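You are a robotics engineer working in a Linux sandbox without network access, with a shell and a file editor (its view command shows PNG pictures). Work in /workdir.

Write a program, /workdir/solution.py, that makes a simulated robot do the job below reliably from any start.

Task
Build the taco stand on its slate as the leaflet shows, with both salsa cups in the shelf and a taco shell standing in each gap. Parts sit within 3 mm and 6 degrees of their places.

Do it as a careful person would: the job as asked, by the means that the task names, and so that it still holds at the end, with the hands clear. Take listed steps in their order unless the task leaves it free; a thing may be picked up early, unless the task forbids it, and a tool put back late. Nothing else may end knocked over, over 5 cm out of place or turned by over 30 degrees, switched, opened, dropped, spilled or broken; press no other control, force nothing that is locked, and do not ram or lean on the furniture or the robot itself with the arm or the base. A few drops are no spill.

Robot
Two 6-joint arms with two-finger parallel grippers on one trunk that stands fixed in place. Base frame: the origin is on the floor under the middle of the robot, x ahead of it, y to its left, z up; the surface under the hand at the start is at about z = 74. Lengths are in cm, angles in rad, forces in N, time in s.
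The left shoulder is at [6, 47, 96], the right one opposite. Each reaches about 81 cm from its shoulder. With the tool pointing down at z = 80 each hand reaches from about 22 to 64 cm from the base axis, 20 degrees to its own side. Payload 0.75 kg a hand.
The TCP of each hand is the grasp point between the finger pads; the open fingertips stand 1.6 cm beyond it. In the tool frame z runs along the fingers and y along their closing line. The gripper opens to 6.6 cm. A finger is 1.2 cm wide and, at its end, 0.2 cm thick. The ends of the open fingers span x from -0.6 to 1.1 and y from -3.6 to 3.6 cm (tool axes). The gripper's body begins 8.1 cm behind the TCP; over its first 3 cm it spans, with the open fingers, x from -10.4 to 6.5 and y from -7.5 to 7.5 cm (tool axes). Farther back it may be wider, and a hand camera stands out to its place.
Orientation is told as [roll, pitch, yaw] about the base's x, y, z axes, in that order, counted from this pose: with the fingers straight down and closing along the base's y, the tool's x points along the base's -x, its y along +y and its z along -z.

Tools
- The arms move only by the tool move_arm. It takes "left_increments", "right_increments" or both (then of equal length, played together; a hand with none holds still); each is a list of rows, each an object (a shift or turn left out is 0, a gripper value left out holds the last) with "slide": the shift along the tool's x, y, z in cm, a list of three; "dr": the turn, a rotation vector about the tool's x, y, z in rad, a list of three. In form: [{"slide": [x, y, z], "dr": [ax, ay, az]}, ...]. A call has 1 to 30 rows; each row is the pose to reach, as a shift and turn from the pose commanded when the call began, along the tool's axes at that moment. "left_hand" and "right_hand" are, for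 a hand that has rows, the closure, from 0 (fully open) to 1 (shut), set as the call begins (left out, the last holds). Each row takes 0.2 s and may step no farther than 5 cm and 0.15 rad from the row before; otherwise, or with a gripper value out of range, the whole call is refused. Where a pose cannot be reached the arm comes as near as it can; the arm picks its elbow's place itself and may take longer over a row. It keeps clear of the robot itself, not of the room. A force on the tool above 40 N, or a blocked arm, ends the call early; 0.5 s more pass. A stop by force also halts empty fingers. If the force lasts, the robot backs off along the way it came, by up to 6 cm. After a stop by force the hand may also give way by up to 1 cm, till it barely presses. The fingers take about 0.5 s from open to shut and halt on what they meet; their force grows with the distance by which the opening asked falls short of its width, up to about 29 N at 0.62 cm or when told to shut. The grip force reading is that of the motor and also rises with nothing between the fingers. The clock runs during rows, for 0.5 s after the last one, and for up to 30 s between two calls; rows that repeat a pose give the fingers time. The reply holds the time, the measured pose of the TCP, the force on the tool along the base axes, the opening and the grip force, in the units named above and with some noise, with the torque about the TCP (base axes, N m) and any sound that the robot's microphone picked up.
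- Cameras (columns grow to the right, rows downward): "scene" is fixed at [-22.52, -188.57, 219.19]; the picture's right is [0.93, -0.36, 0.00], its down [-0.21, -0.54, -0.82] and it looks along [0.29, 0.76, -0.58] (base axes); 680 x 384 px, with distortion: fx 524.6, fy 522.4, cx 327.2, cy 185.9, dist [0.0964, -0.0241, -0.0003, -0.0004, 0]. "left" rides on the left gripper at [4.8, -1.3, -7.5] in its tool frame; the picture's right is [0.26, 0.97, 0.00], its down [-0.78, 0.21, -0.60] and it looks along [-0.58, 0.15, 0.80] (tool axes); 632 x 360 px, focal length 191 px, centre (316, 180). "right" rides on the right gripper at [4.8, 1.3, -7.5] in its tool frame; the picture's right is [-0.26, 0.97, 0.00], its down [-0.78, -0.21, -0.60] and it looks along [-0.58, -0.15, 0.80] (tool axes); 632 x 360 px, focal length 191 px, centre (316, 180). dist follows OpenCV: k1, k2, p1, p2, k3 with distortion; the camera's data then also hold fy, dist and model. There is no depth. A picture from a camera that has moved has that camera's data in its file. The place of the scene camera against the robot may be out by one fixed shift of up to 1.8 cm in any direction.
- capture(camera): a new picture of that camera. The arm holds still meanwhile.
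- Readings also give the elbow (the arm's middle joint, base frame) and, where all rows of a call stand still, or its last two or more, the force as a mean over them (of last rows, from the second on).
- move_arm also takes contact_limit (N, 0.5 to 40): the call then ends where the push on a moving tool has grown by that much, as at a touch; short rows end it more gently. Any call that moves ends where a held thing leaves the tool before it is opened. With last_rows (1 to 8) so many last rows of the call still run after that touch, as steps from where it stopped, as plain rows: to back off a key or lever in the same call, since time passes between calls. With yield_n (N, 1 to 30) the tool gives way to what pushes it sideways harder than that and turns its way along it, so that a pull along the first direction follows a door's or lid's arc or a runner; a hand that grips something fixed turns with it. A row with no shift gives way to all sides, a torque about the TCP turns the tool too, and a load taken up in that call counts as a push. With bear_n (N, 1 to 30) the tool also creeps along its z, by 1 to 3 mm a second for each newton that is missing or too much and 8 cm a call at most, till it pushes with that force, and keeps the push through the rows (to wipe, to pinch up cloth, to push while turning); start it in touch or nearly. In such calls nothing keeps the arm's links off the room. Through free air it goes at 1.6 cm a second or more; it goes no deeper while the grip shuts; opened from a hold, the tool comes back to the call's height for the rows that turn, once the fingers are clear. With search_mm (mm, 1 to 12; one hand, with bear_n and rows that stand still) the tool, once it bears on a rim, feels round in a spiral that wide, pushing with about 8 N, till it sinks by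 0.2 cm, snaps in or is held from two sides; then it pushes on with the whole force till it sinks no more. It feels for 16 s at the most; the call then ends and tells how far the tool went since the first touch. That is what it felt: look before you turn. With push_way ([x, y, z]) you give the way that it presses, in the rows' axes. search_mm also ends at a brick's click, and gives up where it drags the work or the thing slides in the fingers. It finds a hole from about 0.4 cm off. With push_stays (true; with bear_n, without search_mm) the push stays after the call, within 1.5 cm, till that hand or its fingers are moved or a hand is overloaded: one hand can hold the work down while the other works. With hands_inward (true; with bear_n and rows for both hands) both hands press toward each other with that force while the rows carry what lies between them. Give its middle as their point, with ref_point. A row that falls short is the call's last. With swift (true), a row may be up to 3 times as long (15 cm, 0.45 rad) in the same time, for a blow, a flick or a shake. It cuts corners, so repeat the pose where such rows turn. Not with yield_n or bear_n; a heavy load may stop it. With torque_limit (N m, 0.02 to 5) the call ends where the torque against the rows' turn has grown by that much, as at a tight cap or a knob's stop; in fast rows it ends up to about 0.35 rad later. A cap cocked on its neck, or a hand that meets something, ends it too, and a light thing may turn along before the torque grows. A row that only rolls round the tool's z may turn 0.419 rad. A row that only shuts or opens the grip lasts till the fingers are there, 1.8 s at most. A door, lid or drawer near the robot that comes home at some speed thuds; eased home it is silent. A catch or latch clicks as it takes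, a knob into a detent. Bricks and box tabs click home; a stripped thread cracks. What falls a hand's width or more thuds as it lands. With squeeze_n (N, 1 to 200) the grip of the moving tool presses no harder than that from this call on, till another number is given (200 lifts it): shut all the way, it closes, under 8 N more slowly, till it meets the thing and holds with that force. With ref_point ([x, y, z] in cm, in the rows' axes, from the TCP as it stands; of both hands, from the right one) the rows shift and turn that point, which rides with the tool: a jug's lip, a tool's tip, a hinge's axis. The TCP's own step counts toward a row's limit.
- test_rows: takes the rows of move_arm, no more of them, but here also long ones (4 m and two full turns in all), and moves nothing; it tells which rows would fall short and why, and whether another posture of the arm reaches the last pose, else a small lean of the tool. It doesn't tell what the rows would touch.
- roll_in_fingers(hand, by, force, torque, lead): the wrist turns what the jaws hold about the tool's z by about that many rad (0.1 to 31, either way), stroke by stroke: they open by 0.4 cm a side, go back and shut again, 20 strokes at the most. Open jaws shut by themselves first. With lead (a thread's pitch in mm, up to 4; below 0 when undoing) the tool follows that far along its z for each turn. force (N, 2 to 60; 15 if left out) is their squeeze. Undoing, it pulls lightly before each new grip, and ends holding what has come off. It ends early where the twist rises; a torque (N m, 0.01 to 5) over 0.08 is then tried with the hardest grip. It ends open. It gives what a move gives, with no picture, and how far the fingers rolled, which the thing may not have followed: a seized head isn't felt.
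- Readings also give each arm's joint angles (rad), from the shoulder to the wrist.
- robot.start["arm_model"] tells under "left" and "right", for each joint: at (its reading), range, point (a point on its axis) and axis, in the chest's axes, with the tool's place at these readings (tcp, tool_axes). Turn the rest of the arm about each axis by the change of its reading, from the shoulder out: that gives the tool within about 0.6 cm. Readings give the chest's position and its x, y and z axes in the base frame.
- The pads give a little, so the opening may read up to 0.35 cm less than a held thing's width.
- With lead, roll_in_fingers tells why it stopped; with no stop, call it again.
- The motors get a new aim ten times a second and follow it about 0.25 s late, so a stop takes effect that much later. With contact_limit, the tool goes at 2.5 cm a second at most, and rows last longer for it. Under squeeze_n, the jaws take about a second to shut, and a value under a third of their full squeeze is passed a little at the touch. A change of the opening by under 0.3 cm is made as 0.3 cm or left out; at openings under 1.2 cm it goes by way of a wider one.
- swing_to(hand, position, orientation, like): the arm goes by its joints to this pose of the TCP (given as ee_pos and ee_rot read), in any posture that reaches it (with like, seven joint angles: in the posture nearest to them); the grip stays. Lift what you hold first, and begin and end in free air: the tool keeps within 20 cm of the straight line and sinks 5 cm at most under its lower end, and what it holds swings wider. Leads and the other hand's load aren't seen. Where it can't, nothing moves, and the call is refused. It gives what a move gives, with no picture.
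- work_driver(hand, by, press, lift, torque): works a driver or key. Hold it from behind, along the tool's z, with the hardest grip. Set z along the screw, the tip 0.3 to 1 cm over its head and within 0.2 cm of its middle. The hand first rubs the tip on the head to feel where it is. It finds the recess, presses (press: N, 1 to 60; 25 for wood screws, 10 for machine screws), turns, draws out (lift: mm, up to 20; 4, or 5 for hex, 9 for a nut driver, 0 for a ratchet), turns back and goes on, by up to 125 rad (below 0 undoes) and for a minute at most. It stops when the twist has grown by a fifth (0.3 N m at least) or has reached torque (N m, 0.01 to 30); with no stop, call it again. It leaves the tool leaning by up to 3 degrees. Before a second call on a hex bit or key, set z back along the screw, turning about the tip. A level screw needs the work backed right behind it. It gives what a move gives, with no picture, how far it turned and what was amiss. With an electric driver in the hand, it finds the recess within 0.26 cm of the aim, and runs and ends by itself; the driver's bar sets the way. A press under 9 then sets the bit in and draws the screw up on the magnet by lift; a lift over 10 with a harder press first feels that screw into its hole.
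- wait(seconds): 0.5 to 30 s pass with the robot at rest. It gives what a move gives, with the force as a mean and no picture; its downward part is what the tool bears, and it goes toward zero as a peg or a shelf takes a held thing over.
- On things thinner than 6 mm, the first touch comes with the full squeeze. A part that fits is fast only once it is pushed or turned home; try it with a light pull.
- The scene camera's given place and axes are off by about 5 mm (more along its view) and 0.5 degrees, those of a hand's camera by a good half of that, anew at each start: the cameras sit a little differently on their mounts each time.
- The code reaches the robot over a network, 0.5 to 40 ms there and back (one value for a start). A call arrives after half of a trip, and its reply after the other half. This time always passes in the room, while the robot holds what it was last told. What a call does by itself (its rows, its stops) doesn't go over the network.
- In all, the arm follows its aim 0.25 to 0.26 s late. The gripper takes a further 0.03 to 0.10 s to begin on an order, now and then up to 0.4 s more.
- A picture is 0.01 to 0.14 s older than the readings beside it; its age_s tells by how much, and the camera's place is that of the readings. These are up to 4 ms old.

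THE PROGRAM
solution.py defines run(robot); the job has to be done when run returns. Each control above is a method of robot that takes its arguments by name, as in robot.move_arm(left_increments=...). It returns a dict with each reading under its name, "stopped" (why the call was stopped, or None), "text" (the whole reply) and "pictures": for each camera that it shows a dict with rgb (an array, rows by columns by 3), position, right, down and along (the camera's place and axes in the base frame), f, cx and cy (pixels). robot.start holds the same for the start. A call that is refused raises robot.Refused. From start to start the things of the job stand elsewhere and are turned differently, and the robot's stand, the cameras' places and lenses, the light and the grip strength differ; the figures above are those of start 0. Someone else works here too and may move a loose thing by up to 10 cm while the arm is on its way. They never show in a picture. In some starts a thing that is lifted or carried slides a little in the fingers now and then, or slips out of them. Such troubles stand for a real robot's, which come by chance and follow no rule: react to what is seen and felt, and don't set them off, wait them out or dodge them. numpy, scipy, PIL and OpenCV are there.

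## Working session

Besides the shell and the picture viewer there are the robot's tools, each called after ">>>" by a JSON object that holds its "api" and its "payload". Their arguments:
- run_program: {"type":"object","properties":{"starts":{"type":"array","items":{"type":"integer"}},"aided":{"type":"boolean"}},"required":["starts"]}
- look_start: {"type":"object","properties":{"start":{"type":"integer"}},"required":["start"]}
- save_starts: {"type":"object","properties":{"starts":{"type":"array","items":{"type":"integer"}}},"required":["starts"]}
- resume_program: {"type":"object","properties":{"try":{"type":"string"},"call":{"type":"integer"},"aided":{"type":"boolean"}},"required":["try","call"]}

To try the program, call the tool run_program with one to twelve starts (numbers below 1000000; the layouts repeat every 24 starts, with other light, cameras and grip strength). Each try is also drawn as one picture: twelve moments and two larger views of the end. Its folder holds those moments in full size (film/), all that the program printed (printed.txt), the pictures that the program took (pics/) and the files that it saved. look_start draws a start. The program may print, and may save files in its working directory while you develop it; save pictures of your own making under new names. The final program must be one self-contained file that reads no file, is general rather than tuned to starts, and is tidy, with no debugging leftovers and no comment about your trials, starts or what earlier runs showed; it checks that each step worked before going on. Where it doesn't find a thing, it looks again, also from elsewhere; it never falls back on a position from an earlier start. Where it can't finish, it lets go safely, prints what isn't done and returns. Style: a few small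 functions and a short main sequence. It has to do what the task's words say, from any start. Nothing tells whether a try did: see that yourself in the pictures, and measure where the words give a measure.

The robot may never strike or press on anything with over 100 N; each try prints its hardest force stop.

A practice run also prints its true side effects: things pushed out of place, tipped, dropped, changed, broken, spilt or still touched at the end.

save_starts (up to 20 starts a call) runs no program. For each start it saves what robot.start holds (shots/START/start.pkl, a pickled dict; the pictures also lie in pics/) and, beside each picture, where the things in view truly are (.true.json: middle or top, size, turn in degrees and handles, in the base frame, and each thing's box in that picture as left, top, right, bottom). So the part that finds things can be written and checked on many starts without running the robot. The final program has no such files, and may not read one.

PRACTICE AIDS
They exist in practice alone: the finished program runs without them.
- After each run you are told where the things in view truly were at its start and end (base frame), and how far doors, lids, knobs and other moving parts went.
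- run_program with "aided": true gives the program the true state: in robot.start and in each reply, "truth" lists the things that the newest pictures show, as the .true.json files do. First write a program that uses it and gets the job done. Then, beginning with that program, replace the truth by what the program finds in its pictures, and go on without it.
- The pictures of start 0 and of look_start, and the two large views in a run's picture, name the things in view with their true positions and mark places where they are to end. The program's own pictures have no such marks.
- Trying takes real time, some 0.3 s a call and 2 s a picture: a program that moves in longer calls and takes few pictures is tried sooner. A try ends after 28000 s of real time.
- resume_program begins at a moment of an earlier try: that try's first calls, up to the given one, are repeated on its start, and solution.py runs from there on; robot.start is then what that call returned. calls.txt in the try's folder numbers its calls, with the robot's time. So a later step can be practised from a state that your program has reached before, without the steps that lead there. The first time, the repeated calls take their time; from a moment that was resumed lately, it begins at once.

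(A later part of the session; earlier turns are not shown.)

```bash
cd /workdir && cat src/e_hand.py src/f_find.py
```

```text
# ---------------------------------------------------------------- moving an arm

JOINT_DOUBT = np.diag(np.square(np.array([1.2, 1.2, 1.2, 2.0, 1.5, 2.0]) * DEG))
BASE_DOUBT = spread(0.3, 0.3, 0.3, 0.3, 0.3, 0.2)
POSTURE_DOUBT = spread(0.12, 0.12, 0.1, 0.3, 0.3, 0.3)
MOUNT_DOUBT = spread(0.3, 0.3, 0.3, 0.3, 0.3, 0.3)
PLAY_DOUBT = spread(0.02, 0.02, 0.02, 0.05, 0.05, 0.05)
COMFORT = np.array([0.3, 0.3, 0.65, 0.4, 0.35, 0.4])
Grasp = namedtuple("Grasp", "pose width cost tipping", defaults=[0, 0])


class Room:
    """What a hand has to keep clear of."""

    def __init__(self, things, hulls=()):
        self.hulls = [(DECK, EYE), *hulls]
        self.clouds = [apply(T, hull.points) for hull, T in self.hulls] + [thing.points() for thing in things]
        self.low, self.high = (np.array([end(cloud, 0) for cloud in self.clouds]) for end in (np.min, np.max))

    def clearance(self, hulls, least=2.5):
        for hull, T in hulls:
            corners = apply(T, hull.corners)
            least = min(least, corners[:, 2].min() - TABLE_Z)
            reach = max(least, 0)
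            for k in np.flatnonzero(np.all((self.low < corners.max(0) + reach) & (self.high > corners.min(0) - reach), 1)):
                least = min(least, hull.distance(apply(inverse(T), self.clouds[k])).min())
                if k < len(self.hulls):
                    least = min(least, self.hulls[k][0].distance(apply(inverse(self.hulls[k][1]), corners)).min())
        return least


class Hand:
    """One arm. It is steered joint by joint, with a lead that makes up for friction and sag."""

    def __init__(self, robot, world, side):
        self.robot, self.world, self.side, self.load, self.grasp = robot, world, side, None, None
        base = Frame(world, None, shift(*SHOULDERS[side]), BASE_DOUBT)
        floor = Frame(world, base, shift(*-SHOULDERS[side]), np.zeros((6, 6)))
        self.linkage = Linkage(world, floor, side, JOINT_DOUBT)
        self.tool = Frame(world, self.linkage, EYE, POSTURE_DOUBT)
        self.camera = Frame(world, self.tool, MOUNTS[side], MOUNT_DOUBT)
        self.home = shift(33, 0.8 * SHOULDERS[side][1], 102) @ turn("y", -0.3) @ TOOL_DOWN
        self.read(robot.start)
        self.command, self.bias = self.joints.copy(), np.zeros(6)
        self.command[1] = np.pi - self.command[2] - self.command[4]
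        world.hands.append(self)

    @property
    def joints(self):
        return self.linkage.reading

    @property
    def other(self):
        return next(hand for hand in self.world.hands if hand is not self)

    def read(self, reply):
        self.assume(solve_joints(self.side, tool_reading(reply, self.side)), reply[self.side + "_gripper_width"])
        self.reply = reply
        self.force = np.array(reply[self.side + "_wrist_force"])  # dev

    def assume(self, joints, opening):
        """Takes on new readings. What was learnt about the last posture fades with the way moved."""
        self.tool.fade(np.exp(-norm(joints - self.joints) / 0.5), POSTURE_DOUBT)
        self.linkage.reading, self.opening = joints, opening

    def solve(self, tool):
        nominal = inverse(self.linkage.parent.pose()) @ tool @ inverse(self.tool.local)
        return solve_joints(self.side, nominal) - self.linkage.offsets

    def tool_at(self, joints):
        return self.linkage.links(joints)[-1] @ self.tool.local

    def strain(self, tool, slack=0.08):
        """Grows as a pose comes near the ends of the joints' ranges, and is infinite without that much slack."""
        joints = self.solve(tool)
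        room = np.minimum(joints - JOINT_LOW, JOINT_HIGH - joints)
        return np.where(room.min(-1) > slack, 2 * np.sum((1 - room / COMFORT).clip(0) ** 2, -1), np.inf)

    def within_reach(self, tool):
        """The pose, drawn in toward the shoulder if need be."""
        inward = unit((SHOULDERS[self.side] - tool[:3, 3]) * [1, 1, 0])
        while self.solve(tool)[2] < JOINT_LOW[2] + 0.05:
            tool = shift(*0.3 * inward) @ tool
        return tool

    def hulls(self, joints=None, opening=None):
        links = self.linkage.links(joints)
        opening = self.opening if opening is None else opening
        return gripper_hulls(links[-1] @ self.tool.local, opening) + [(FOREARM_HULL, links[2])]

    def bulk(self, joints=None):
        """The hulls of the arm and of what it holds."""
        return self.hulls(joints) + ([(self.load.shape.hull, self.tool_at(joints) @ self.load.local)] if self.load else [])

    def present_grasp(self):
        return Grasp(inverse(self.load.local), self.grasp.width)

    def spans(self, grasp):
        """Whether the shut jaws stand as far apart as this grasp needs."""
        slack = 0.3 + 0.04 * grasp.width
        return max(grasp.width - slack - 0.15, 0.06) < self.opening < grasp.width + slack

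    def send(self, commands, **options):
        """Plays joint commands as rows, thirty to a call."""
        for first in range(0, len(commands), 30):
            origin = inverse(link_frames(self.side, self.command)[-1])
            twists = [to_twist(origin @ link_frames(self.side, c)[-1]) for c in commands[first:first + 30]]
            rows = [{"slide": t[:3].tolist(), "dr": t[3:].tolist()} for t in twists]
            try:
                reply = self.robot.move_arm(**{self.side + "_increments": rows}, **options)
            except self.robot.Refused as refusal:
                raise Trouble(f"a move of the {self.side} arm was refused: {refusal}")
            self.command = commands[first:first + 30][-1]
            for hand in self.world.hands:
                hand.read(reply)
            if reply["stopped"] or norm(self.command - self.joints) > 0.25:
                self.command = self.led(self.joints, 0)
                raise Trouble(f"the {self.side} arm was stopped: {reply['stopped']}")

    def led(self, joints, ways):
        """The command that brings the joints there, coming from these directions."""
        sag, friction = joint_lags(self.side, joints)
        return joints + self.bias + sag + ways * friction

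    def rows_between(self, start, end, step):
        ends = [link_frames(self.side, joints)[-1] for joints in np.linspace(start, end, 5)]
        twists = np.array([to_twist(inverse(a) @ b) for a, b in zip(ends, ends[1:])])
        count = 4.2 * max(norm(twists[:, :3]).max() / step, norm(twists[:, 3:]).max() / min(0.14, 0.1 * step))
        return list(np.linspace(start, end, int(count) + 2)[1:])

    def follow(self, path, step, free=True):
        """Goes through joint waypoints in rows of at most `step` cm. In free air it ends at ease, so as not to creep."""
        ways, last, commands = np.zeros(6), self.joints, [self.command]
        for joints in path:
            moving = abs(joints - last) > 0.04 * DEG
            ways, start, last = np.where(moving, np.sign(joints - last), ways), last, np.where(moving, joints, last)
            rows = self.rows_between(self.led(start, ways), self.led(last, ways), step)
            commands += self.rows_between(commands[-1], rows[0], 4.5) + rows[1:]
        if step > 0.5 and len(rows) > 1:
            commands[-1:] = [rows[-2] + share * (rows[-1] - rows[-2]) for share in (0.6, 0.9, 1)]
        self.send(commands[1:] + ([commands[-1]] * 2 + [self.led(last, 0)] if free else []))
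        if free:
            self.bias += 0.25 * np.clip(last - self.joints, -0.5 * DEG, 0.5 * DEG) * abs(ways)

    def glide(self, poses, step=1.0, free=True):
        """Moves the tool in straight lines."""
        path, start = [], self.tool.pose()
        for goal in poses:
            count = int(distance_between(start, goal) / 2) + 1
            path += [self.solve(blend(start, goal, (k + 1) / count)) for k in range(count)]
            start = goal
        if np.any((np.array(path) < JOINT_LOW - 0.08) | (np.array(path) > JOINT_HIGH + 0.06)):
            raise Trouble(f"the {self.side} arm cannot reach there")
        self.follow(path, step, free)

    def nudged(self, joints, points, offset):
        """Joints that shift these points by a small offset without the shoulder's lift, which sticks the most."""
        motions = self.linkage.motions()[:, [0, 2, 3, 4, 5]]
        J = np.concatenate([adjoint(shift(*-point))[:3] @ motions for point in points])
        return joints + np.insert(np.linalg.solve(J.T @ J + 2 * np.eye(5), J.T @ np.tile(offset, len(points))), 1, 0)

    def settle(self, goal, tolerance, step=1.0):
        for _ in range(4):
            self.glide([goal], step)
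            if distance_between(self.tool.pose(), goal) + 6 * angle_between(self.tool.pose(), goal) < tolerance:
                return

    def ease(self):
        self.send(self.rows_between(self.command, self.led(self.joints, 0), 2))

    def grip(self, opening, squeeze=200):
        self.send([self.command] * (6 if opening == 0 else 1), squeeze_n=squeeze,
                  **{self.side + "_hand": float(np.clip(1 - opening / FULL_OPENING, 0, 1))})

    def room(self):
        return Room(self.world.without(self.load, self.other.load), self.other.bulk())

    def passable(self, room, route):
        """Whether the arm keeps its distance along a route. Near its ends less will do."""
        path = [route[0]] + [row for a, b in zip(route, route[1:]) for row in self.rows_between(a, b, 2.0)]
        first, last = (0.75 * room.clearance(self.bulk(joints)) - 0.1 for joints in (path[0], path[-1]))
        order = sorted(range(len(path)), key=lambda k: (k % 4, k))
        return all(room.clearance(self.bulk(path[k])) > min(1.8, first + 0.3 * k, last + 0.3 * (len(path) - 1 - k)) for k in order)

    def routes(self, goal):
        start, end = self.tool.pose(), self.solve(goal)
        yield [end]
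        for height in (4, 9, 15):
            over = [self.solve(self.within_reach(shift(z=height) @ pose)) for pose in (start, goal)]
            yield from ([over[0], end], [over[1], end], [*over, end], [over[0], self.solve(self.home), over[1], end])
        random = np.random.default_rng(0)
        for _ in range(60):
            yield [(self.joints + end) / 2 + random.normal([0, -0.3, 0.2, 0, 0, 0], 0.35), end]

    def travel(self, goal):
        """Takes the tool to a far goal by a way that is free."""
        if distance_between(self.tool.pose(), goal) < 1.5 and angle_between(self.tool.pose(), goal) < 0.05:
            return
        room = self.room()
        for route in self.routes(goal):
            if np.all((np.array(route) > JOINT_LOW) & (np.array(route) < JOINT_HIGH)) and self.passable(room, [self.joints] + route):
                return self.follow(route, 2.5 if self.load else 3.5)
        raise Trouble(f"the {self.side} arm has no free way")

    def photograph(self):
        return View(self, self.robot.capture(camera=self.side)["pictures"][self.side])

    def aimed(self, eye, target, roll=0.0):
        """The tool pose in which the camera at `eye` sees the target clear of the fingers."""
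        ahead = unit(np.subtract(target, eye))
        level = unit(np.array([ahead[0] + 0.5, ahead[1], 0]))
        right = unit(np.cross(level + [0, 0, 1], ahead))
        camera = pose_of(np.c_[right, np.cross(ahead, right), ahead], eye) @ turn("z", roll) @ turn("x", -30 * DEG)
        return camera @ inverse(self.camera.local)


# ---------------------------------------------------------------- finding things on the table

CELL = 0.5
GRID = np.stack(np.meshgrid(np.arange(18, 86, CELL), np.arange(-70, 52, CELL)), -1)
PATCHES = np.mgrid[2:PICTURE[1]:4, 2:PICTURE[0]:4][::-1].reshape(2, -1).T
CHROMAS = {"table": (0, 0), "grey": (-0.06, 0.14), "wood": (0.2, -0.27), "green": (-0.5, -0.38),
           "red": (0.8, 0.06), "yellow": (0.23, -0.62)}
COLOURS = defaultdict(lambda: "wood", slate="grey", leaflet="grey", divider="green", shelf="red", shell="yellow", cup="hollow")
SEARCH_DOUBT = spread(0.7, 0.7, 0.1, 0.5, 0.5, 5)
STANDING_DOUBT = spread(0.7, 0.7, 0.02, 0.05, 0.05, 4)
FALLEN_DOUBT = spread(0.5, 0.5, 0.5, 6, 6, 6)


def patchwork(values):
    return values.reshape(PICTURE[1] // 4, -1).repeat(4, 0).repeat(4, 1).astype(np.float32)


def colour_maps(view):
    """For each colour, where the picture shows it (1), does not (0), or shows the robot (nan)."""
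    origin, rays = view.camera[:3, 3], rays_through(view.camera, PATCHES)
    free = np.isinf(robot_distance([(hull, T, margin + 0.2) for hull, T, margin in view.hulls], origin, rays))
    ground = origin + rays * (origin[2] - TABLE_Z) / (-rays[:, 2:]).clip(0.01)
    on_table = free & np.all(abs(ground[:, :2] - [44, -8]) < [23, 56], 1)
    paint = np.log(cv2.blur(view.rgb, (2, 2)) + 4) @ TO_PAINT.T
    paint -= np.median(paint[PATCHES[on_table, 1], PATCHES[on_table, 0]], 0) if on_table.any() else 0
    nearest = np.argmin([norm(paint[..., 1:] - chroma) for chroma in CHROMAS.values()], 0)
    maps = {colour: nearest == k for k, colour in enumerate(CHROMAS)}
    maps["dark"] = (cv2.morphologyEx(paint[..., 0], cv2.MORPH_BLACKHAT, np.ones((41, 41))) / 0.35).clip(0, 1)
    maps["hollow"] = maps["dark"] * (paint[..., 2] / 0.04).clip(0, 1)
    maps["wood"] = maps["wood"] * patchwork(ground[:, 1] > -68)
    return {colour: np.where(patchwork(free), found, np.nan).astype(np.float32) for colour, found in maps.items()}


class Evidence:
    """Where in space the views show a colour that no known thing accounts for."""

    def __init__(self, survey, colour):
        things, self.pictures = survey.world.things, []
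        self.known = cKDTree(np.concatenate([np.zeros((1, 3))] + [thing.points() for thing in things]))
        self.berth = 1.8 if colour == "hollow" else 0.35
        for view, maps in zip(survey.views, survey.maps):
            alike, others = (cast([thing.body() for thing in things if (COLOURS[thing.kind] == colour) == same],
                                  view.camera[:3, 3], rays_through(view.camera, PATCHES))[0] for same in (True, False))
            covered = cv2.dilate(patchwork(np.isfinite(alike)), np.ones((7, 7)))
            self.pictures.append((view.camera, np.dstack([np.where(covered, np.nan, maps[colour]), patchwork(others.clip(0, 999))])))

    def share(self, points):
        """For a table of points, the share of the views that show the colour there."""
        total, count = 0, 0.3
        for camera, picture in self.pictures:
            seen = cv2.remap(picture, project(camera, points).astype(np.float32), None, cv2.INTER_NEAREST)
            counts = np.isfinite(seen[..., 0]) & (seen[..., 1] > norm(points - camera[:3, 3]) - 1)
            total, count = total + np.where(counts, seen[..., 0], 0), count + counts
        return total / count

    def layer(self, height):
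        points = np.dstack([GRID, np.full(GRID.shape[:2], TABLE_Z + height)])
        return self.share(points) * np.isinf(self.known.query(points, distance_upper_bound=self.berth)[0])

    def standing(self, points, heights):
        """Places, best first, where these points show the colour and their surroundings do not."""
        yaws, size = np.arange(0, 360, 6) * DEG, int(norm(points[:, :2]).max() / CELL) + 6
        scores = np.zeros((len(yaws), *GRID.shape[:2]))
        for height in heights:
            layer = self.layer(height)
            for score, yaw in zip(scores, yaws):
                cells = np.rint(apply(turn("z", yaw), points[abs(points[:, 2] - height) < 0.45]) / CELL).astype(int) + size
                inside = np.zeros((2 * size + 1, 2 * size + 1))
                inside[cells[:, 1], cells[:, 0]] = 1
                near, far = (cv2.dilate(inside, cv2.getStructuringElement(cv2.MORPH_ELLIPSE, (k, k))) for k in (3, 9))
                score += cv2.filter2D(layer, -1, inside / inside.sum() - (far - near) / (far - near).sum(),
                                      borderType=cv2.BORDER_CONSTANT) / len(heights)
        while scores.max() > 0.1:
            k, row, column = np.unravel_index(scores.argmax(), scores.shape)
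            yield shift(*GRID[row, column], TABLE_Z) @ turn("z", yaws[k])
            scores[:, norm(GRID - GRID[row, column]) < 2.5] = 0

    def tumbled(self, shape):
        """Poses in which a part may have come to lie, from the largest heaps of its colour on."""
        field = np.dstack([self.layer(height) for height in np.arange(0.25, 12, CELL)])
        heaps, random = cv2.GaussianBlur(np.sum(field ** 4, 2), (0, 0), 4), np.random.default_rng(0)
        while heaps.max() > 0.3:
            spot = GRID[np.unravel_index(heaps.argmax(), heaps.shape)]
            heaps[norm(GRID - spot) < 0.7 * shape.radius] = 0
            for _ in range(3):
                pose = swarm_into(field, shape, spot, random)
                for flip in (EYE, turn("x", np.pi), turn("y", np.pi), turn("z", np.pi)):
                    yield pose @ flip @ shift(*-shape.middle)


def swarm_into(field, shape, spot, random):
    """Draws a swarm of poses of a part's middle, near a spot, as low as may be into the cells that show its colour."""
    points, corner = (shape.points - shape.middle)[::len(shape.points) // 120], np.r_[GRID[0, 0], TABLE_Z + 0.25]
    turns = Rotation.from_quat(random.standard_normal((1500, 4))).as_matrix()
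    places = np.r_[spot, TABLE_Z + 2] + random.normal(0, 1.5, (1500, 3))
    for scale in 0.8 ** np.arange(14):
        offsets = points @ turns.transpose(0, 2, 1)
        places[:, 2] = np.maximum(places[:, 2], TABLE_Z - offsets[..., 2].min(1))
        cells = np.rint((places[:, None] + offsets - corner) / CELL).astype(int).clip(0, np.array(field.shape)[[1, 0, 2]] - 1)
        scores = field[cells[..., 1], cells[..., 0], cells[..., 2]].mean(1) - 0.01 * places[:, 2]
        best = np.argsort(-scores)[:100].repeat(15)
        found = pose_of(turns[best[0]], places[best[0]])
        turns = Rotation.from_rotvec(random.normal(0, 1.5 * scale / shape.radius, (1500, 3))).as_matrix() @ turns[best]
        places = places[best] + random.normal(0, 0.8 * scale, (1500, 3))
    return found


def rested(shape, pose, within=0.7):
    """The pose laid onto the table, on the face that is nearly down, if the part lies that near to it."""
    normals, heights = shape.faces[:, :3] @ pose[:3, :3].T, -shape.faces @ np.r_[shape.middle, 1]
    k = np.argmin(heights + 100 * (normals[:, 2] > min(-0.98, normals[:, 2].min())))
    middle = apply(pose, shape.middle)
    if abs(middle[2] - TABLE_Z - heights[k]) > within:
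        return None
    tip = from_twist([0, 0, 0, *np.cross(normals[k], [0, 0, -1])])
    return shift(*middle[:2], TABLE_Z + heights[k]) @ tip @ shift(*-middle) @ pose


class Survey:
    """Several views, in which things are sought by colour and then confirmed by their edges."""

    def __init__(self, views):
        self.views, self.world = views, views[0].world
        self.study()
        self.maps = [colour_maps(view) for view in views]

    def confirm(self, pose, members, doubt):
        """Fits the members (shape and place within the pose) in the three views that show most of them."""
        others = [thing.body() for thing in self.world.things]

        def shown(view):
            bodies = [(shape, pose @ local) for shape, local in members]
            edges = visible_edges(view.camera, bodies, bodies + others, view.hulls)
            return len(edges.points) / norm(view.camera[:3, 3] - pose[:3, 3])
        fits = []
        for view in sorted(self.views, key=shown)[:-4:-1]:
            found = view.match(pose, [(shape, pose @ local) for shape, local in members], others, doubt)
            if found:
                fits.append((found.quality, found.count, pose @ from_twist(found.twist)))
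        if not fits:
            return 0, pose
        return np.average([fit[0] for fit in fits], weights=[fit[1] for fit in fits]), max(fits, key=lambda fit: fit[0] * fit[1])[2]

    def best(self, kind, guesses, members, doubt, batch):
        """The best fitting pose among the guesses, which are tried batch by batch, or None."""
        fits = [(0, None)]
        for count, guess in enumerate(guesses, 1):
            quality, pose = self.confirm(guess, members, doubt)
            middle = apply(pose @ members[0][1], SHAPES[kind].middle)
            if all(norm(middle - thing.middle()) > 2.5 for thing in self.world.all(kind)):
                fits.append((quality / GOOD_MATCH[kind], pose))
            if count % batch == 0 and max(fit[0] for fit in fits) > 1.25:
                break
        quality, pose = max(fits, key=lambda fit: fit[0])
        note('seek', kind, len(fits) - 1, '%.2f' % quality, pose is not None and pose[:3, 3])  # dev
        return pose if quality > 1.05 else None

    def seek_standing(self, kind, places=(EYE,), support=None, doubt=SEARCH_DOUBT):
        """Where parts of this kind stand on the table, at these places on a support."""
        members = [(SHAPES[kind], place) for place in places] + ([(SHAPES[support], EYE)] if support else [])
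        points = np.concatenate([apply(place, SHAPES[kind].points) for place in places])
        top = points[:, 2].max()
        heights = [top - 0.1] if kind in ("slate", "shelf", "cup") else [0.45 * top, 0.8 * top]
        guesses = (pose @ turn("z", way) for pose in islice(Evidence(self, COLOURS[kind]).standing(points, heights), 12)
                   for way in ((0, np.pi) if kind == "rail" else (0,)))
        pose = self.best(kind, guesses, members, doubt, 2)
        return pose if pose is None else shift(*pose[:2, 3], TABLE_Z) @ turn("z", np.arctan2(pose[1, 0], pose[0, 0]))

    def seek_fallen(self, kind):
        shape = SHAPES[kind]
        middle = shift(*shape.middle)
        guesses = (pose @ middle for pose in islice(Evidence(self, COLOURS[kind]).tumbled(shape), 36))
        pose = self.best(kind, guesses, [(shape, inverse(middle))], FALLEN_DOUBT, 12)
        if pose is None:
            return None
        return pose @ turn("x", np.pi * (kind == "shelf" and pose[2, 2] < 0)) @ inverse(middle)

    def study(self):
        for view in self.views:
            view.recall().study()
        for view in self.views:
            view.recall()
        for hand in self.world.hands:
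            hand.read(hand.reply)

    def shows(self, thing):
        """False where the views that should show most of the thing do not."""
        matches = [view.matches[thing] for view in self.views if view.matches.get(thing)]
        largest = sorted(matches, key=lambda match: -match.count)[:3]
        note('shows', thing.kind, [(round(float(m.quality), 2), m.count) for m in largest]) if largest and np.mean([m.quality for m in largest]) < 1.1 * GOOD_MATCH[thing.kind] else 0  # dev
        return not largest or largest[0].count < 40 or np.mean([match.quality for match in largest]) > 0.85 * GOOD_MATCH[thing.kind]


def find_slate(survey):
    """Finds the slate, at first or after it was moved with all that stands on it."""
    world = survey.world
    stand = [world.slate] + world.riders(world.slate) if world.slate else []
    if any(survey.shows(thing) for thing in stand):
        return
    world.things = world.without(*stand)
    pose = survey.seek_standing("slate", doubt=spread(2, 2, 1, 2, 2, 6))
    world.things += stand
    if pose is None:
        raise Trouble("the slate is not to be seen")
    world.slate = world.slate or Thing(world, "slate", None, pose, STANDING_DOUBT)
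    world.slate.reset(None, pose @ turn("z", np.pi * (pose[1, 0] > 0)), 6 * STANDING_DOUBT)
    survey.study()


def find_leaflet(survey):
    """The leaflet is only an obstacle. It is told by its two rows of four pictures, with blank paper round them."""
    columns, rows = 10.4 * np.arange(-1.5, 2), (5.9, 18.7)
    printed = [(u + du, v, 0) for u, v, du in product(columns, rows, (-2, 0, 2))]
    blank = [(u + du, v + dv, 0) for u, v, (du, dv) in product(columns, rows, ((0, -4.3), (0, 4.3), (5.2, 0), (-5.2, 0)))]
    evidence, slate, sheet = Evidence(survey, "dark"), survey.world.slate.pose(), SHAPES["leaflet"].solids[0].frame
    origins = np.c_[GRID[::2, ::2].reshape(-1, 2), np.full(GRID[::2, ::2, 0].size, TABLE_Z)]
    origins = origins[np.all(abs(apply(inverse(slate), origins)[:, :2] - [0, 21]) < [30, 13], 1)]
    yaws = np.arange(-120, -59, 4) * DEG
    scores = np.array([np.subtract(*(evidence.share(origins[:, None] + apply(turn("z", yaw) @ sheet, np.array(points))).mean(1)
                                     for points in (printed, blank))) for yaw in yaws])
    k, index = np.unravel_index(scores.argmax(), scores.shape)
    Thing(survey.world, "leaflet", None, shift(*origins[index]) @ turn("z", yaws[k]), np.zeros((6, 6)))


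def missing(world):
    return [kind for kind in COUNTS if len(world.all(kind)) < COUNTS[kind]]


def find_parts(survey):
    """Adds the parts that the world lacks: in their racks, standing on the table, or fallen."""
    world = survey.world
    for rack, (kind, places) in STOCK.items():
        if not world.all(kind) and (pose := survey.seek_standing(kind, places, rack)) is not None:
            support = Thing(world, rack, None, pose, STANDING_DOUBT)
            for place in places:
                Thing(world, kind, support, place, spread(0.1, 0.05, 0.02, 1, 0.2, 0.3))
            survey.study()
    for kind in ("shell", "cup"):
        while kind in missing(world) and (pose := survey.seek_standing(kind)) is not None:
            Thing(world, kind, None, pose, STANDING_DOUBT)
    for kind in COUNTS:
        while kind in missing(world) and (pose := survey.seek_fallen(kind)) is not None:
            flat = rested(SHAPES[kind], pose)
            part = Thing(world, kind, None, pose if flat is None else flat, np.zeros((6, 6)))
            part.unsettle(FALLEN_DOUBT / 2 if flat is None else spread(0.5, 0.5, 0.03, 0.7, 0.7, 4))
    survey.study()
```

```bash
cd /workdir && cat src/g_plan.py src/h_seats.py
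```

```text
# ---------------------------------------------------------------- choosing how to hold and to watch

Hold = namedtuple("Hold", "cost hand grasp pose part")
SQUEEZE = defaultdict(lambda: 200, cup=12)
HAND_OVER_COST = 2.5
TILTS = np.array([0, 15, 30, 42, 52, 62]) * DEG


def pinch(x, z, tilt, flip):
    """The tool with its fingertips at x, z, closing along y and leaning toward x."""
    return shift(x, 0, z) @ turn("y", tilt) @ turn("z", flip) @ TOOL_DOWN @ shift(*-FINGER_TIP)


def astride(x, z, slant, depth, tilt, flip):
    """The tool over either face of a lying part, closing on its edges along z, slanted toward x."""
    return [shift(x, 0, z) @ turn("y", slant) @ turn("x", face * 90 * DEG) @ pinch(0, 0.5 * abs(np.sin(tilt)) - depth, tilt, flip)
            for face in (1, -1)]


def rail_grasps(tilt, flip):
    for x in (-10.6, -6, -1.4, 0.9, 3.2, 7.6):
        yield Grasp(pinch(x - 0.8 * np.tan(tilt), 1.35 + 0.3 * abs(np.sin(tilt)), tilt, flip), 0.8, 0.02 * x * x)
    for x in (-6, -1.4, 3.2):
        yield from (Grasp(pose, RAIL_TOP, 1 + 0.02 * x * x) for pose in astride(x, RAIL_TOP / 2, 0, 0.3, tilt, flip))


def divider_grasps(tilt, flip):
    for x in (0, -2.2, 2.2):
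        tips = x + 1.6 * np.sin(tilt)
        yield Grasp(pinch(tips, 2.9 + 1.2 * np.cos(tilt), tilt, flip), 0.6, 0.1 * abs(x) + 3 * (abs(tips) > 2.5))
    for way in (1, -1):
        yield from (Grasp(pose, 5.8, 1 + 2 * abs(tilt)) for pose in astride(2.96 * way, 2.8, 0.27 * way, 0.22, tilt, flip))


def shelf_grasps(tilt, flip):
    for x, z in product((0, -2.2, 2.2, -3.8, 3.8, -5.5, 5.5), (-0.6, 0.1)):
        yield Grasp(pinch(x + (z - 0.2) * np.tan(tilt), z + 0.45 * abs(np.sin(tilt)), tilt, flip), 5.6, 0.02 * x * x + (z > 0))


def cup_grasps(tilt, flip):
    sin, cos = np.sin(tilt), np.cos(tilt)
    for heading in turn("z", np.arange(0, 360, 20) * DEG) if tilt >= 0 else []:
        yield Grasp(heading @ pinch(-0.9 * sin, 4.85 - cos + 0.2 * sin, tilt, flip), 4.15)
        yield Grasp(heading @ shift(z=2) @ pinch(-0.9 * np.sin(1.4 + 1.5 * tilt), -0.9 * np.cos(1.4 + 1.5 * tilt), 1.4 + 1.5 * tilt, flip), 3.75, 1)


def shell_grasps(tilt, flip):
    for heading in (EYE, turn("z", np.pi)):
        wall = heading @ shift(y=0.09 - SHELL_FOOT) @ turn("x", SHELL_LEAN)
        for (x, z), tipping in product(((0, 4.75), (-1.8, 4.5), (1.8, 4.5), (-3, 3.6), (3, 3.6)), (0, 0.2, 0.38, -0.25)):
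            yield Grasp(wall @ pinch(x, z, tilt, flip), 0.18, 0.15 * abs(x) + 12 * abs(tipping), tipping)
        for way in (1, -1):
            yield Grasp(wall @ astride(1.9 * way, 2.9, 0.12 * way, 1.0, tilt, flip)[0], 5.9, 1)
    yield Grasp(turn("x", np.pi) @ pinch(0, -0.9, tilt, flip), 2.0, 1)


def all_grasps(kind, grasps_at):
    """The ways to hold a part, as tool poses in its frame."""
    return [grasp._replace(cost=grasp.cost + 0.6 * tilt ** 2) for tilt, flip in product(np.union1d(TILTS, -TILTS), (0, np.pi))
            for grasp in grasps_at(tilt, flip)
            if min(hull.distance(apply(inverse(grasp.pose), SHAPES[kind].points)).min() for hull in PALM) > 0.5]


GRASPS = {kind: all_grasps(kind, grasps_at) for kind, grasps_at in zip(
    COUNTS, (rail_grasps, divider_grasps, shelf_grasps, cup_grasps, shell_grasps))}


def gap_for(grasp, extra=1.4):
    return min(max(grasp.width + extra, 1.25), FULL_OPENING)


def approach_of(pose, grasp):
    """The tool just before it shuts. A shell out of reach is met aslant and tips into line in the jaws."""
    if not grasp.tipping:
        return pose @ grasp.pose
    pivot = shift(*FINGER_TIP) @ shift(z=-0.7)
    along = grasp.pose[:3, :3].T @ np.cross(grasp.pose[:3, 3] * [0, 1, 0], [0, 0, -1])
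    return pose @ grasp.pose @ pivot @ from_twist([0, 0, 0, *(unit(along) * grasp.tipping)]) @ inverse(pivot)


def backed(tool, distance):
    """Drawn back between the jaws' planes, half upward and half along the fingers."""
    return tool @ shift(*distance / 2 * (tool[2, :3] * [1, 0, 1] - [0, 0, 1]))


def crowding(room, hand, tool, opening):
    hulls = hand.hulls(hand.solve(tool), opening)
    tips = room.clearance(hulls[0:4:2], 0.8)
    rest = room.clearance(hulls[1:4:2] + hulls[4:], 2.0) if tips > 0.04 else 0
    return 2 * (0.8 - tips) + 10 * max(0.2 - tips, 0) + 0.6 * (2.0 - rest) if rest > 0.6 else np.inf


def holds_of(part, poses, grasps, room, extra, hands):
    """The hands' ways to hold the part in one of these poses."""
    holds = []
    for hand, pose in product(hands, poses):
        tools = np.array([approach_of(pose, grasp) for grasp in grasps])
        for grasp, tool, strain in zip(grasps, tools, hand.strain(tools)):
            if strain < np.inf and hand.strain(np.array([backed(tool, 4), shift(z=3) @ tool]), 0.02).sum() < np.inf:
                cost = grasp.cost + strain + crowding(room, hand, tool, gap_for(grasp, extra))
                if cost < np.inf and crowding(room, hand, backed(tool, 3), gap_for(grasp, extra)) < np.inf:
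                    holds.append(Hold(cost, hand, grasp, pose, part))
    return holds


def same_places(kind, seat):
    turns = {"rail": [0], "cup": np.arange(0, 360, 40) * DEG}.get(kind, [0, np.pi])
    return [seat @ turn("z", angle) for angle in turns]


MEETINGS = np.array([shift(x, y, z) @ turn("z", yaw) @ turn("x", roll) @ turn("y", pitch) for x, y, z, yaw, roll, pitch in product(
    (34, 42), (-7, 0, 7), (84, 89, 95), np.arange(-50, 51, 25) * DEG, (-0.35, 0, 0.35), np.arange(0, 360, 20) * DEG)])


def meeting_place(holds):
    """The part's pose in mid-air at which it passes best between these two holds, or None."""
    part, far_up = holds[0].part, shift(60, 0, 150)
    first, second = (gripper_hulls(far_up @ hold.grasp.pose, gap_for(hold.grasp)) for hold in holds)
    if Room([], first).clearance(second) < 1.2:
        return None
    left, right = (hold.grasp.pose for hold in sorted(holds, key=lambda hold: hold.hand.side))
    across = unit(right[:3, 2] - left[:3, 2])
    up = unit(np.cross(across, np.cross(left[:3, 2] + right[:3, 2] + 0.01 * left[:3, 0], across)))
    poses = MEETINGS @ inverse(pose_of(np.c_[np.cross(across, up), across, up], (left[:3, 3] + right[:3, 3]) / 2))
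    costs = 0.03 * (poses[:, 2, 3] + abs(poses[:, 1, 3])) + sum(
        hold.hand.strain(poses @ hold.grasp.pose @ shift(z=z), 0.12) / 2 for hold in holds for z in (0, -7))
    things = Room(part.world.without(part))
    for pose in poses[np.argsort(costs)[:min(40, np.isfinite(costs).sum())]]:
        first, second = (hold.hand.hulls(hold.hand.solve(pose @ hold.grasp.pose), gap_for(hold.grasp)) for hold in holds)
        if things.clearance([(part.shape.hull, pose)] + first + second, 3) > 2.5 and Room([], first).clearance(second) > 1.1:
            return pose
    return None


def choose_route(picks, places, patience=600):
    """The best holds for taking and for setting, each with the place where it takes over from the other hand."""
    picks, places = ({(hold.hand.side, *hold.grasp.pose.ravel()): hold for hold in sorted(holds, key=lambda hold: -hold.cost)}
                     for holds in (picks, places))
    direct = min(((pick.cost + places[key].cost, pick, places[key]) for key, pick in picks.items() if key in places),
                 key=lambda route: route[0], default=(np.inf,))
    pairs = [(pick.cost + place.cost + HAND_OVER_COST, pick, place) for pick, place in product(picks.values(), places.values())
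             if pick.hand is not place.hand and pick.grasp.pose[:3, 2] @ place.grasp.pose[:3, 2] < 0.35]
    for cost, pick, place in sorted(pairs, key=lambda pair: pair[0])[:patience]:
        if cost < direct[0] and (meeting := meeting_place([pick, place])) is not None:
            return [(pick, None), (place, meeting)]
    return [(hold, None) for hold in direct[1:]]


def detour(picks, places, grasps):
    """A route on which the other hand holds the part for a while, so that the first can take it another way."""
    holds = [Hold(grasp.cost, hand, grasp, None, picks[0].part) for hand in picks[0].part.world.hands for grasp in grasps]
    for hold in sorted(holds, key=lambda hold: hold.cost)[::len(holds) // 250 + 1]:
        if (there := choose_route(picks, [hold], 12)) and (back := choose_route([hold._replace(part=there[0][0].part)], places, 12)):
            return there + back[1:]
    return []


def plan(parts, seat, shuffle):
    """Chooses one of the parts and the holds that take it to the seat. Shuffling the costs gives a fresh choice."""
    world, kind = parts[0].world, parts[0].kind
    straight = [grasp for grasp in GRASPS[kind] if not grasp.tipping]
    held = [Hold(0, hand, hand.present_grasp(), None, hand.load) for hand in world.hands if hand.load]
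    places = shuffle(holds_of(parts[0], same_places(kind, seat), straight + [hold.grasp for hold in held],
                              Room(world.without(*parts)), 0.9, world.hands))
    for grasps in (straight, GRASPS[kind]):
        picks = held or shuffle([hold for part in parts for hold in holds_of(
            part, [part.pose()], grasps, Room(world.without(part)), 1.4, world.hands)])
        if route := choose_route(picks, places):
            return route
    if picks and places and (route := detour(picks, places, straight)):
        return route
    raise Trouble(f"no way to hold the {kind} reaches its place")


def watching_pose(hand, part, seat, stand, tools):
    """Where this hand's camera tells most about the part above its seat, clear of the other hand at these poses."""
    worker, target = hand.other, apply(seat, np.array([0, 0, 1.5]))
    hulls = [worker.hulls(worker.solve(worker.within_reach(tool)), gap_for(worker.grasp)) for tool in tools]
    held = (part.shape, tools[0] @ part.local)
    room = Room(hand.world.without(part), sum(hulls, [(part.shape.hull, held[1])]))
    bodies, prior = [thing.body() for thing in stand], np.linalg.inv(spread(0.3, 0.15, 0.3, 2, 2, 1))
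    corners = np.array([adjoint(shift(*-corner))[:3] for corner in part.shape.corners * [1, 1, 0]])
    best, least = None, np.inf
    for distance, rise, heading in product((19, 25, 33), np.array([28, 42, 58]) * DEG, np.arange(70, 291, 20) * DEG):
        tool = hand.aimed(target + distance * np.array([np.cos(rise) * np.cos(heading), np.cos(rise) * np.sin(heading), np.sin(rise)]), target)
        if hand.strain(tool) == np.inf or room.clearance(hand.hulls(hand.solve(tool), FULL_OPENING), 3) < 2.5:
            continue
        camera, doubt = tool @ hand.camera.local, 0
        hiding = [(hull, T, 0.3) for hull, T in gripper_hulls(tool, FULL_OPENING)[:4] + hulls[0]]
        for targets in ([held], bodies[:1] if part.kind == "rail" else bodies):
            J = edge_jacobian(camera, seat, visible_edges(camera, targets, bodies + [held], hiding))
            doubt = doubt + np.linalg.inv(0.3 * J.T @ J + 0.01 * prior)
        doubt = np.linalg.inv(np.linalg.inv(doubt) + prior)
        cost = np.sqrt(np.einsum("kij,jl,kil", corners, doubt, corners)) * (1 + 0.1 * hand.strain(tool))
        if cost < least:
            best, least = tool, cost
    return best


# ---------------------------------------------------------------- the stand

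RAIL_FOOT = SLATE_TOP - GROOVE_DEPTH
DECK_LEVEL = RAIL_FOOT + RAIL_TOP
Seat = namedtuple("Seat", "kind local")
SEATS = ([Seat("rail", shift(0, y, RAIL_FOOT)) for y in (GROOVE_Y, -GROOVE_Y)]
         + [Seat("divider", shift(x, 0, DECK_LEVEL - 2 * SLOT_DEPTH) @ turn("z", 90 * DEG)) for x in SLOTS]
         + [Seat("shelf", shift(TAB_X, 0, DECK_LEVEL) @ turn("z", 90 * DEG))]
         + [Seat("cup", shift(TAB_X, y, SLATE_TOP)) for y in (HOLE_X, -HOLE_X)]
         + [Seat("shell", shift(x, 0, DECK_LEVEL) @ turn("z", 90 * DEG)) for x in (SLOTS[:-1] + SLOTS[1:]) / 2])
FREE_STANDING = ("cup", "shell")


def stand_of(world):
    return [world.slate] + world.riders(world.slate)


def open_seats(world):
    return [seat for seat in SEATS if not any(thing.seat is seat for thing in world.things)]


def nearest_place(part, seat):
    """The seat, turned as the part is turned where that makes no difference."""
    return min(same_places(seat.kind, seat.local), key=lambda local: angle_between(part.world.slate.pose() @ local, part.pose()))


def sits(part, seat, play):
    """Whether the part is down in the seat. One that stands free also has to be within `play` of its middle."""
    offset = inverse(part.world.slate.pose() @ nearest_place(part, seat)) @ part.pose()
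    off_middle = norm((apply(offset, part.shape.middle) - part.shape.middle)[:2])
    askew = np.arccos(min(offset[2, 2], 1)) if part.kind == "cup" else angle_between(EYE, offset)
    return (abs(apply(offset, part.shape.feet)[:, 2]).max() < 0.4 and askew < 4.5 * DEG
            and off_middle < (play if part.kind in FREE_STANDING else 0.45))


def record(part, seat):
    """Notes that the part is in its seat. Where slots hold it, that tells its place better than the pictures do."""
    part.seat = seat
    if part.kind not in FREE_STANDING:
        part.reset(part.world.slate, nearest_place(part, seat), spread(0.06, 0.04, 0.02, 0.7, 0.2, 0.3))
    elif part.parent is not part.world.slate:
        part.attach(part.world.slate, spread(0.1, 0.1, 0.05, 0.5, 0.5, 1))
```

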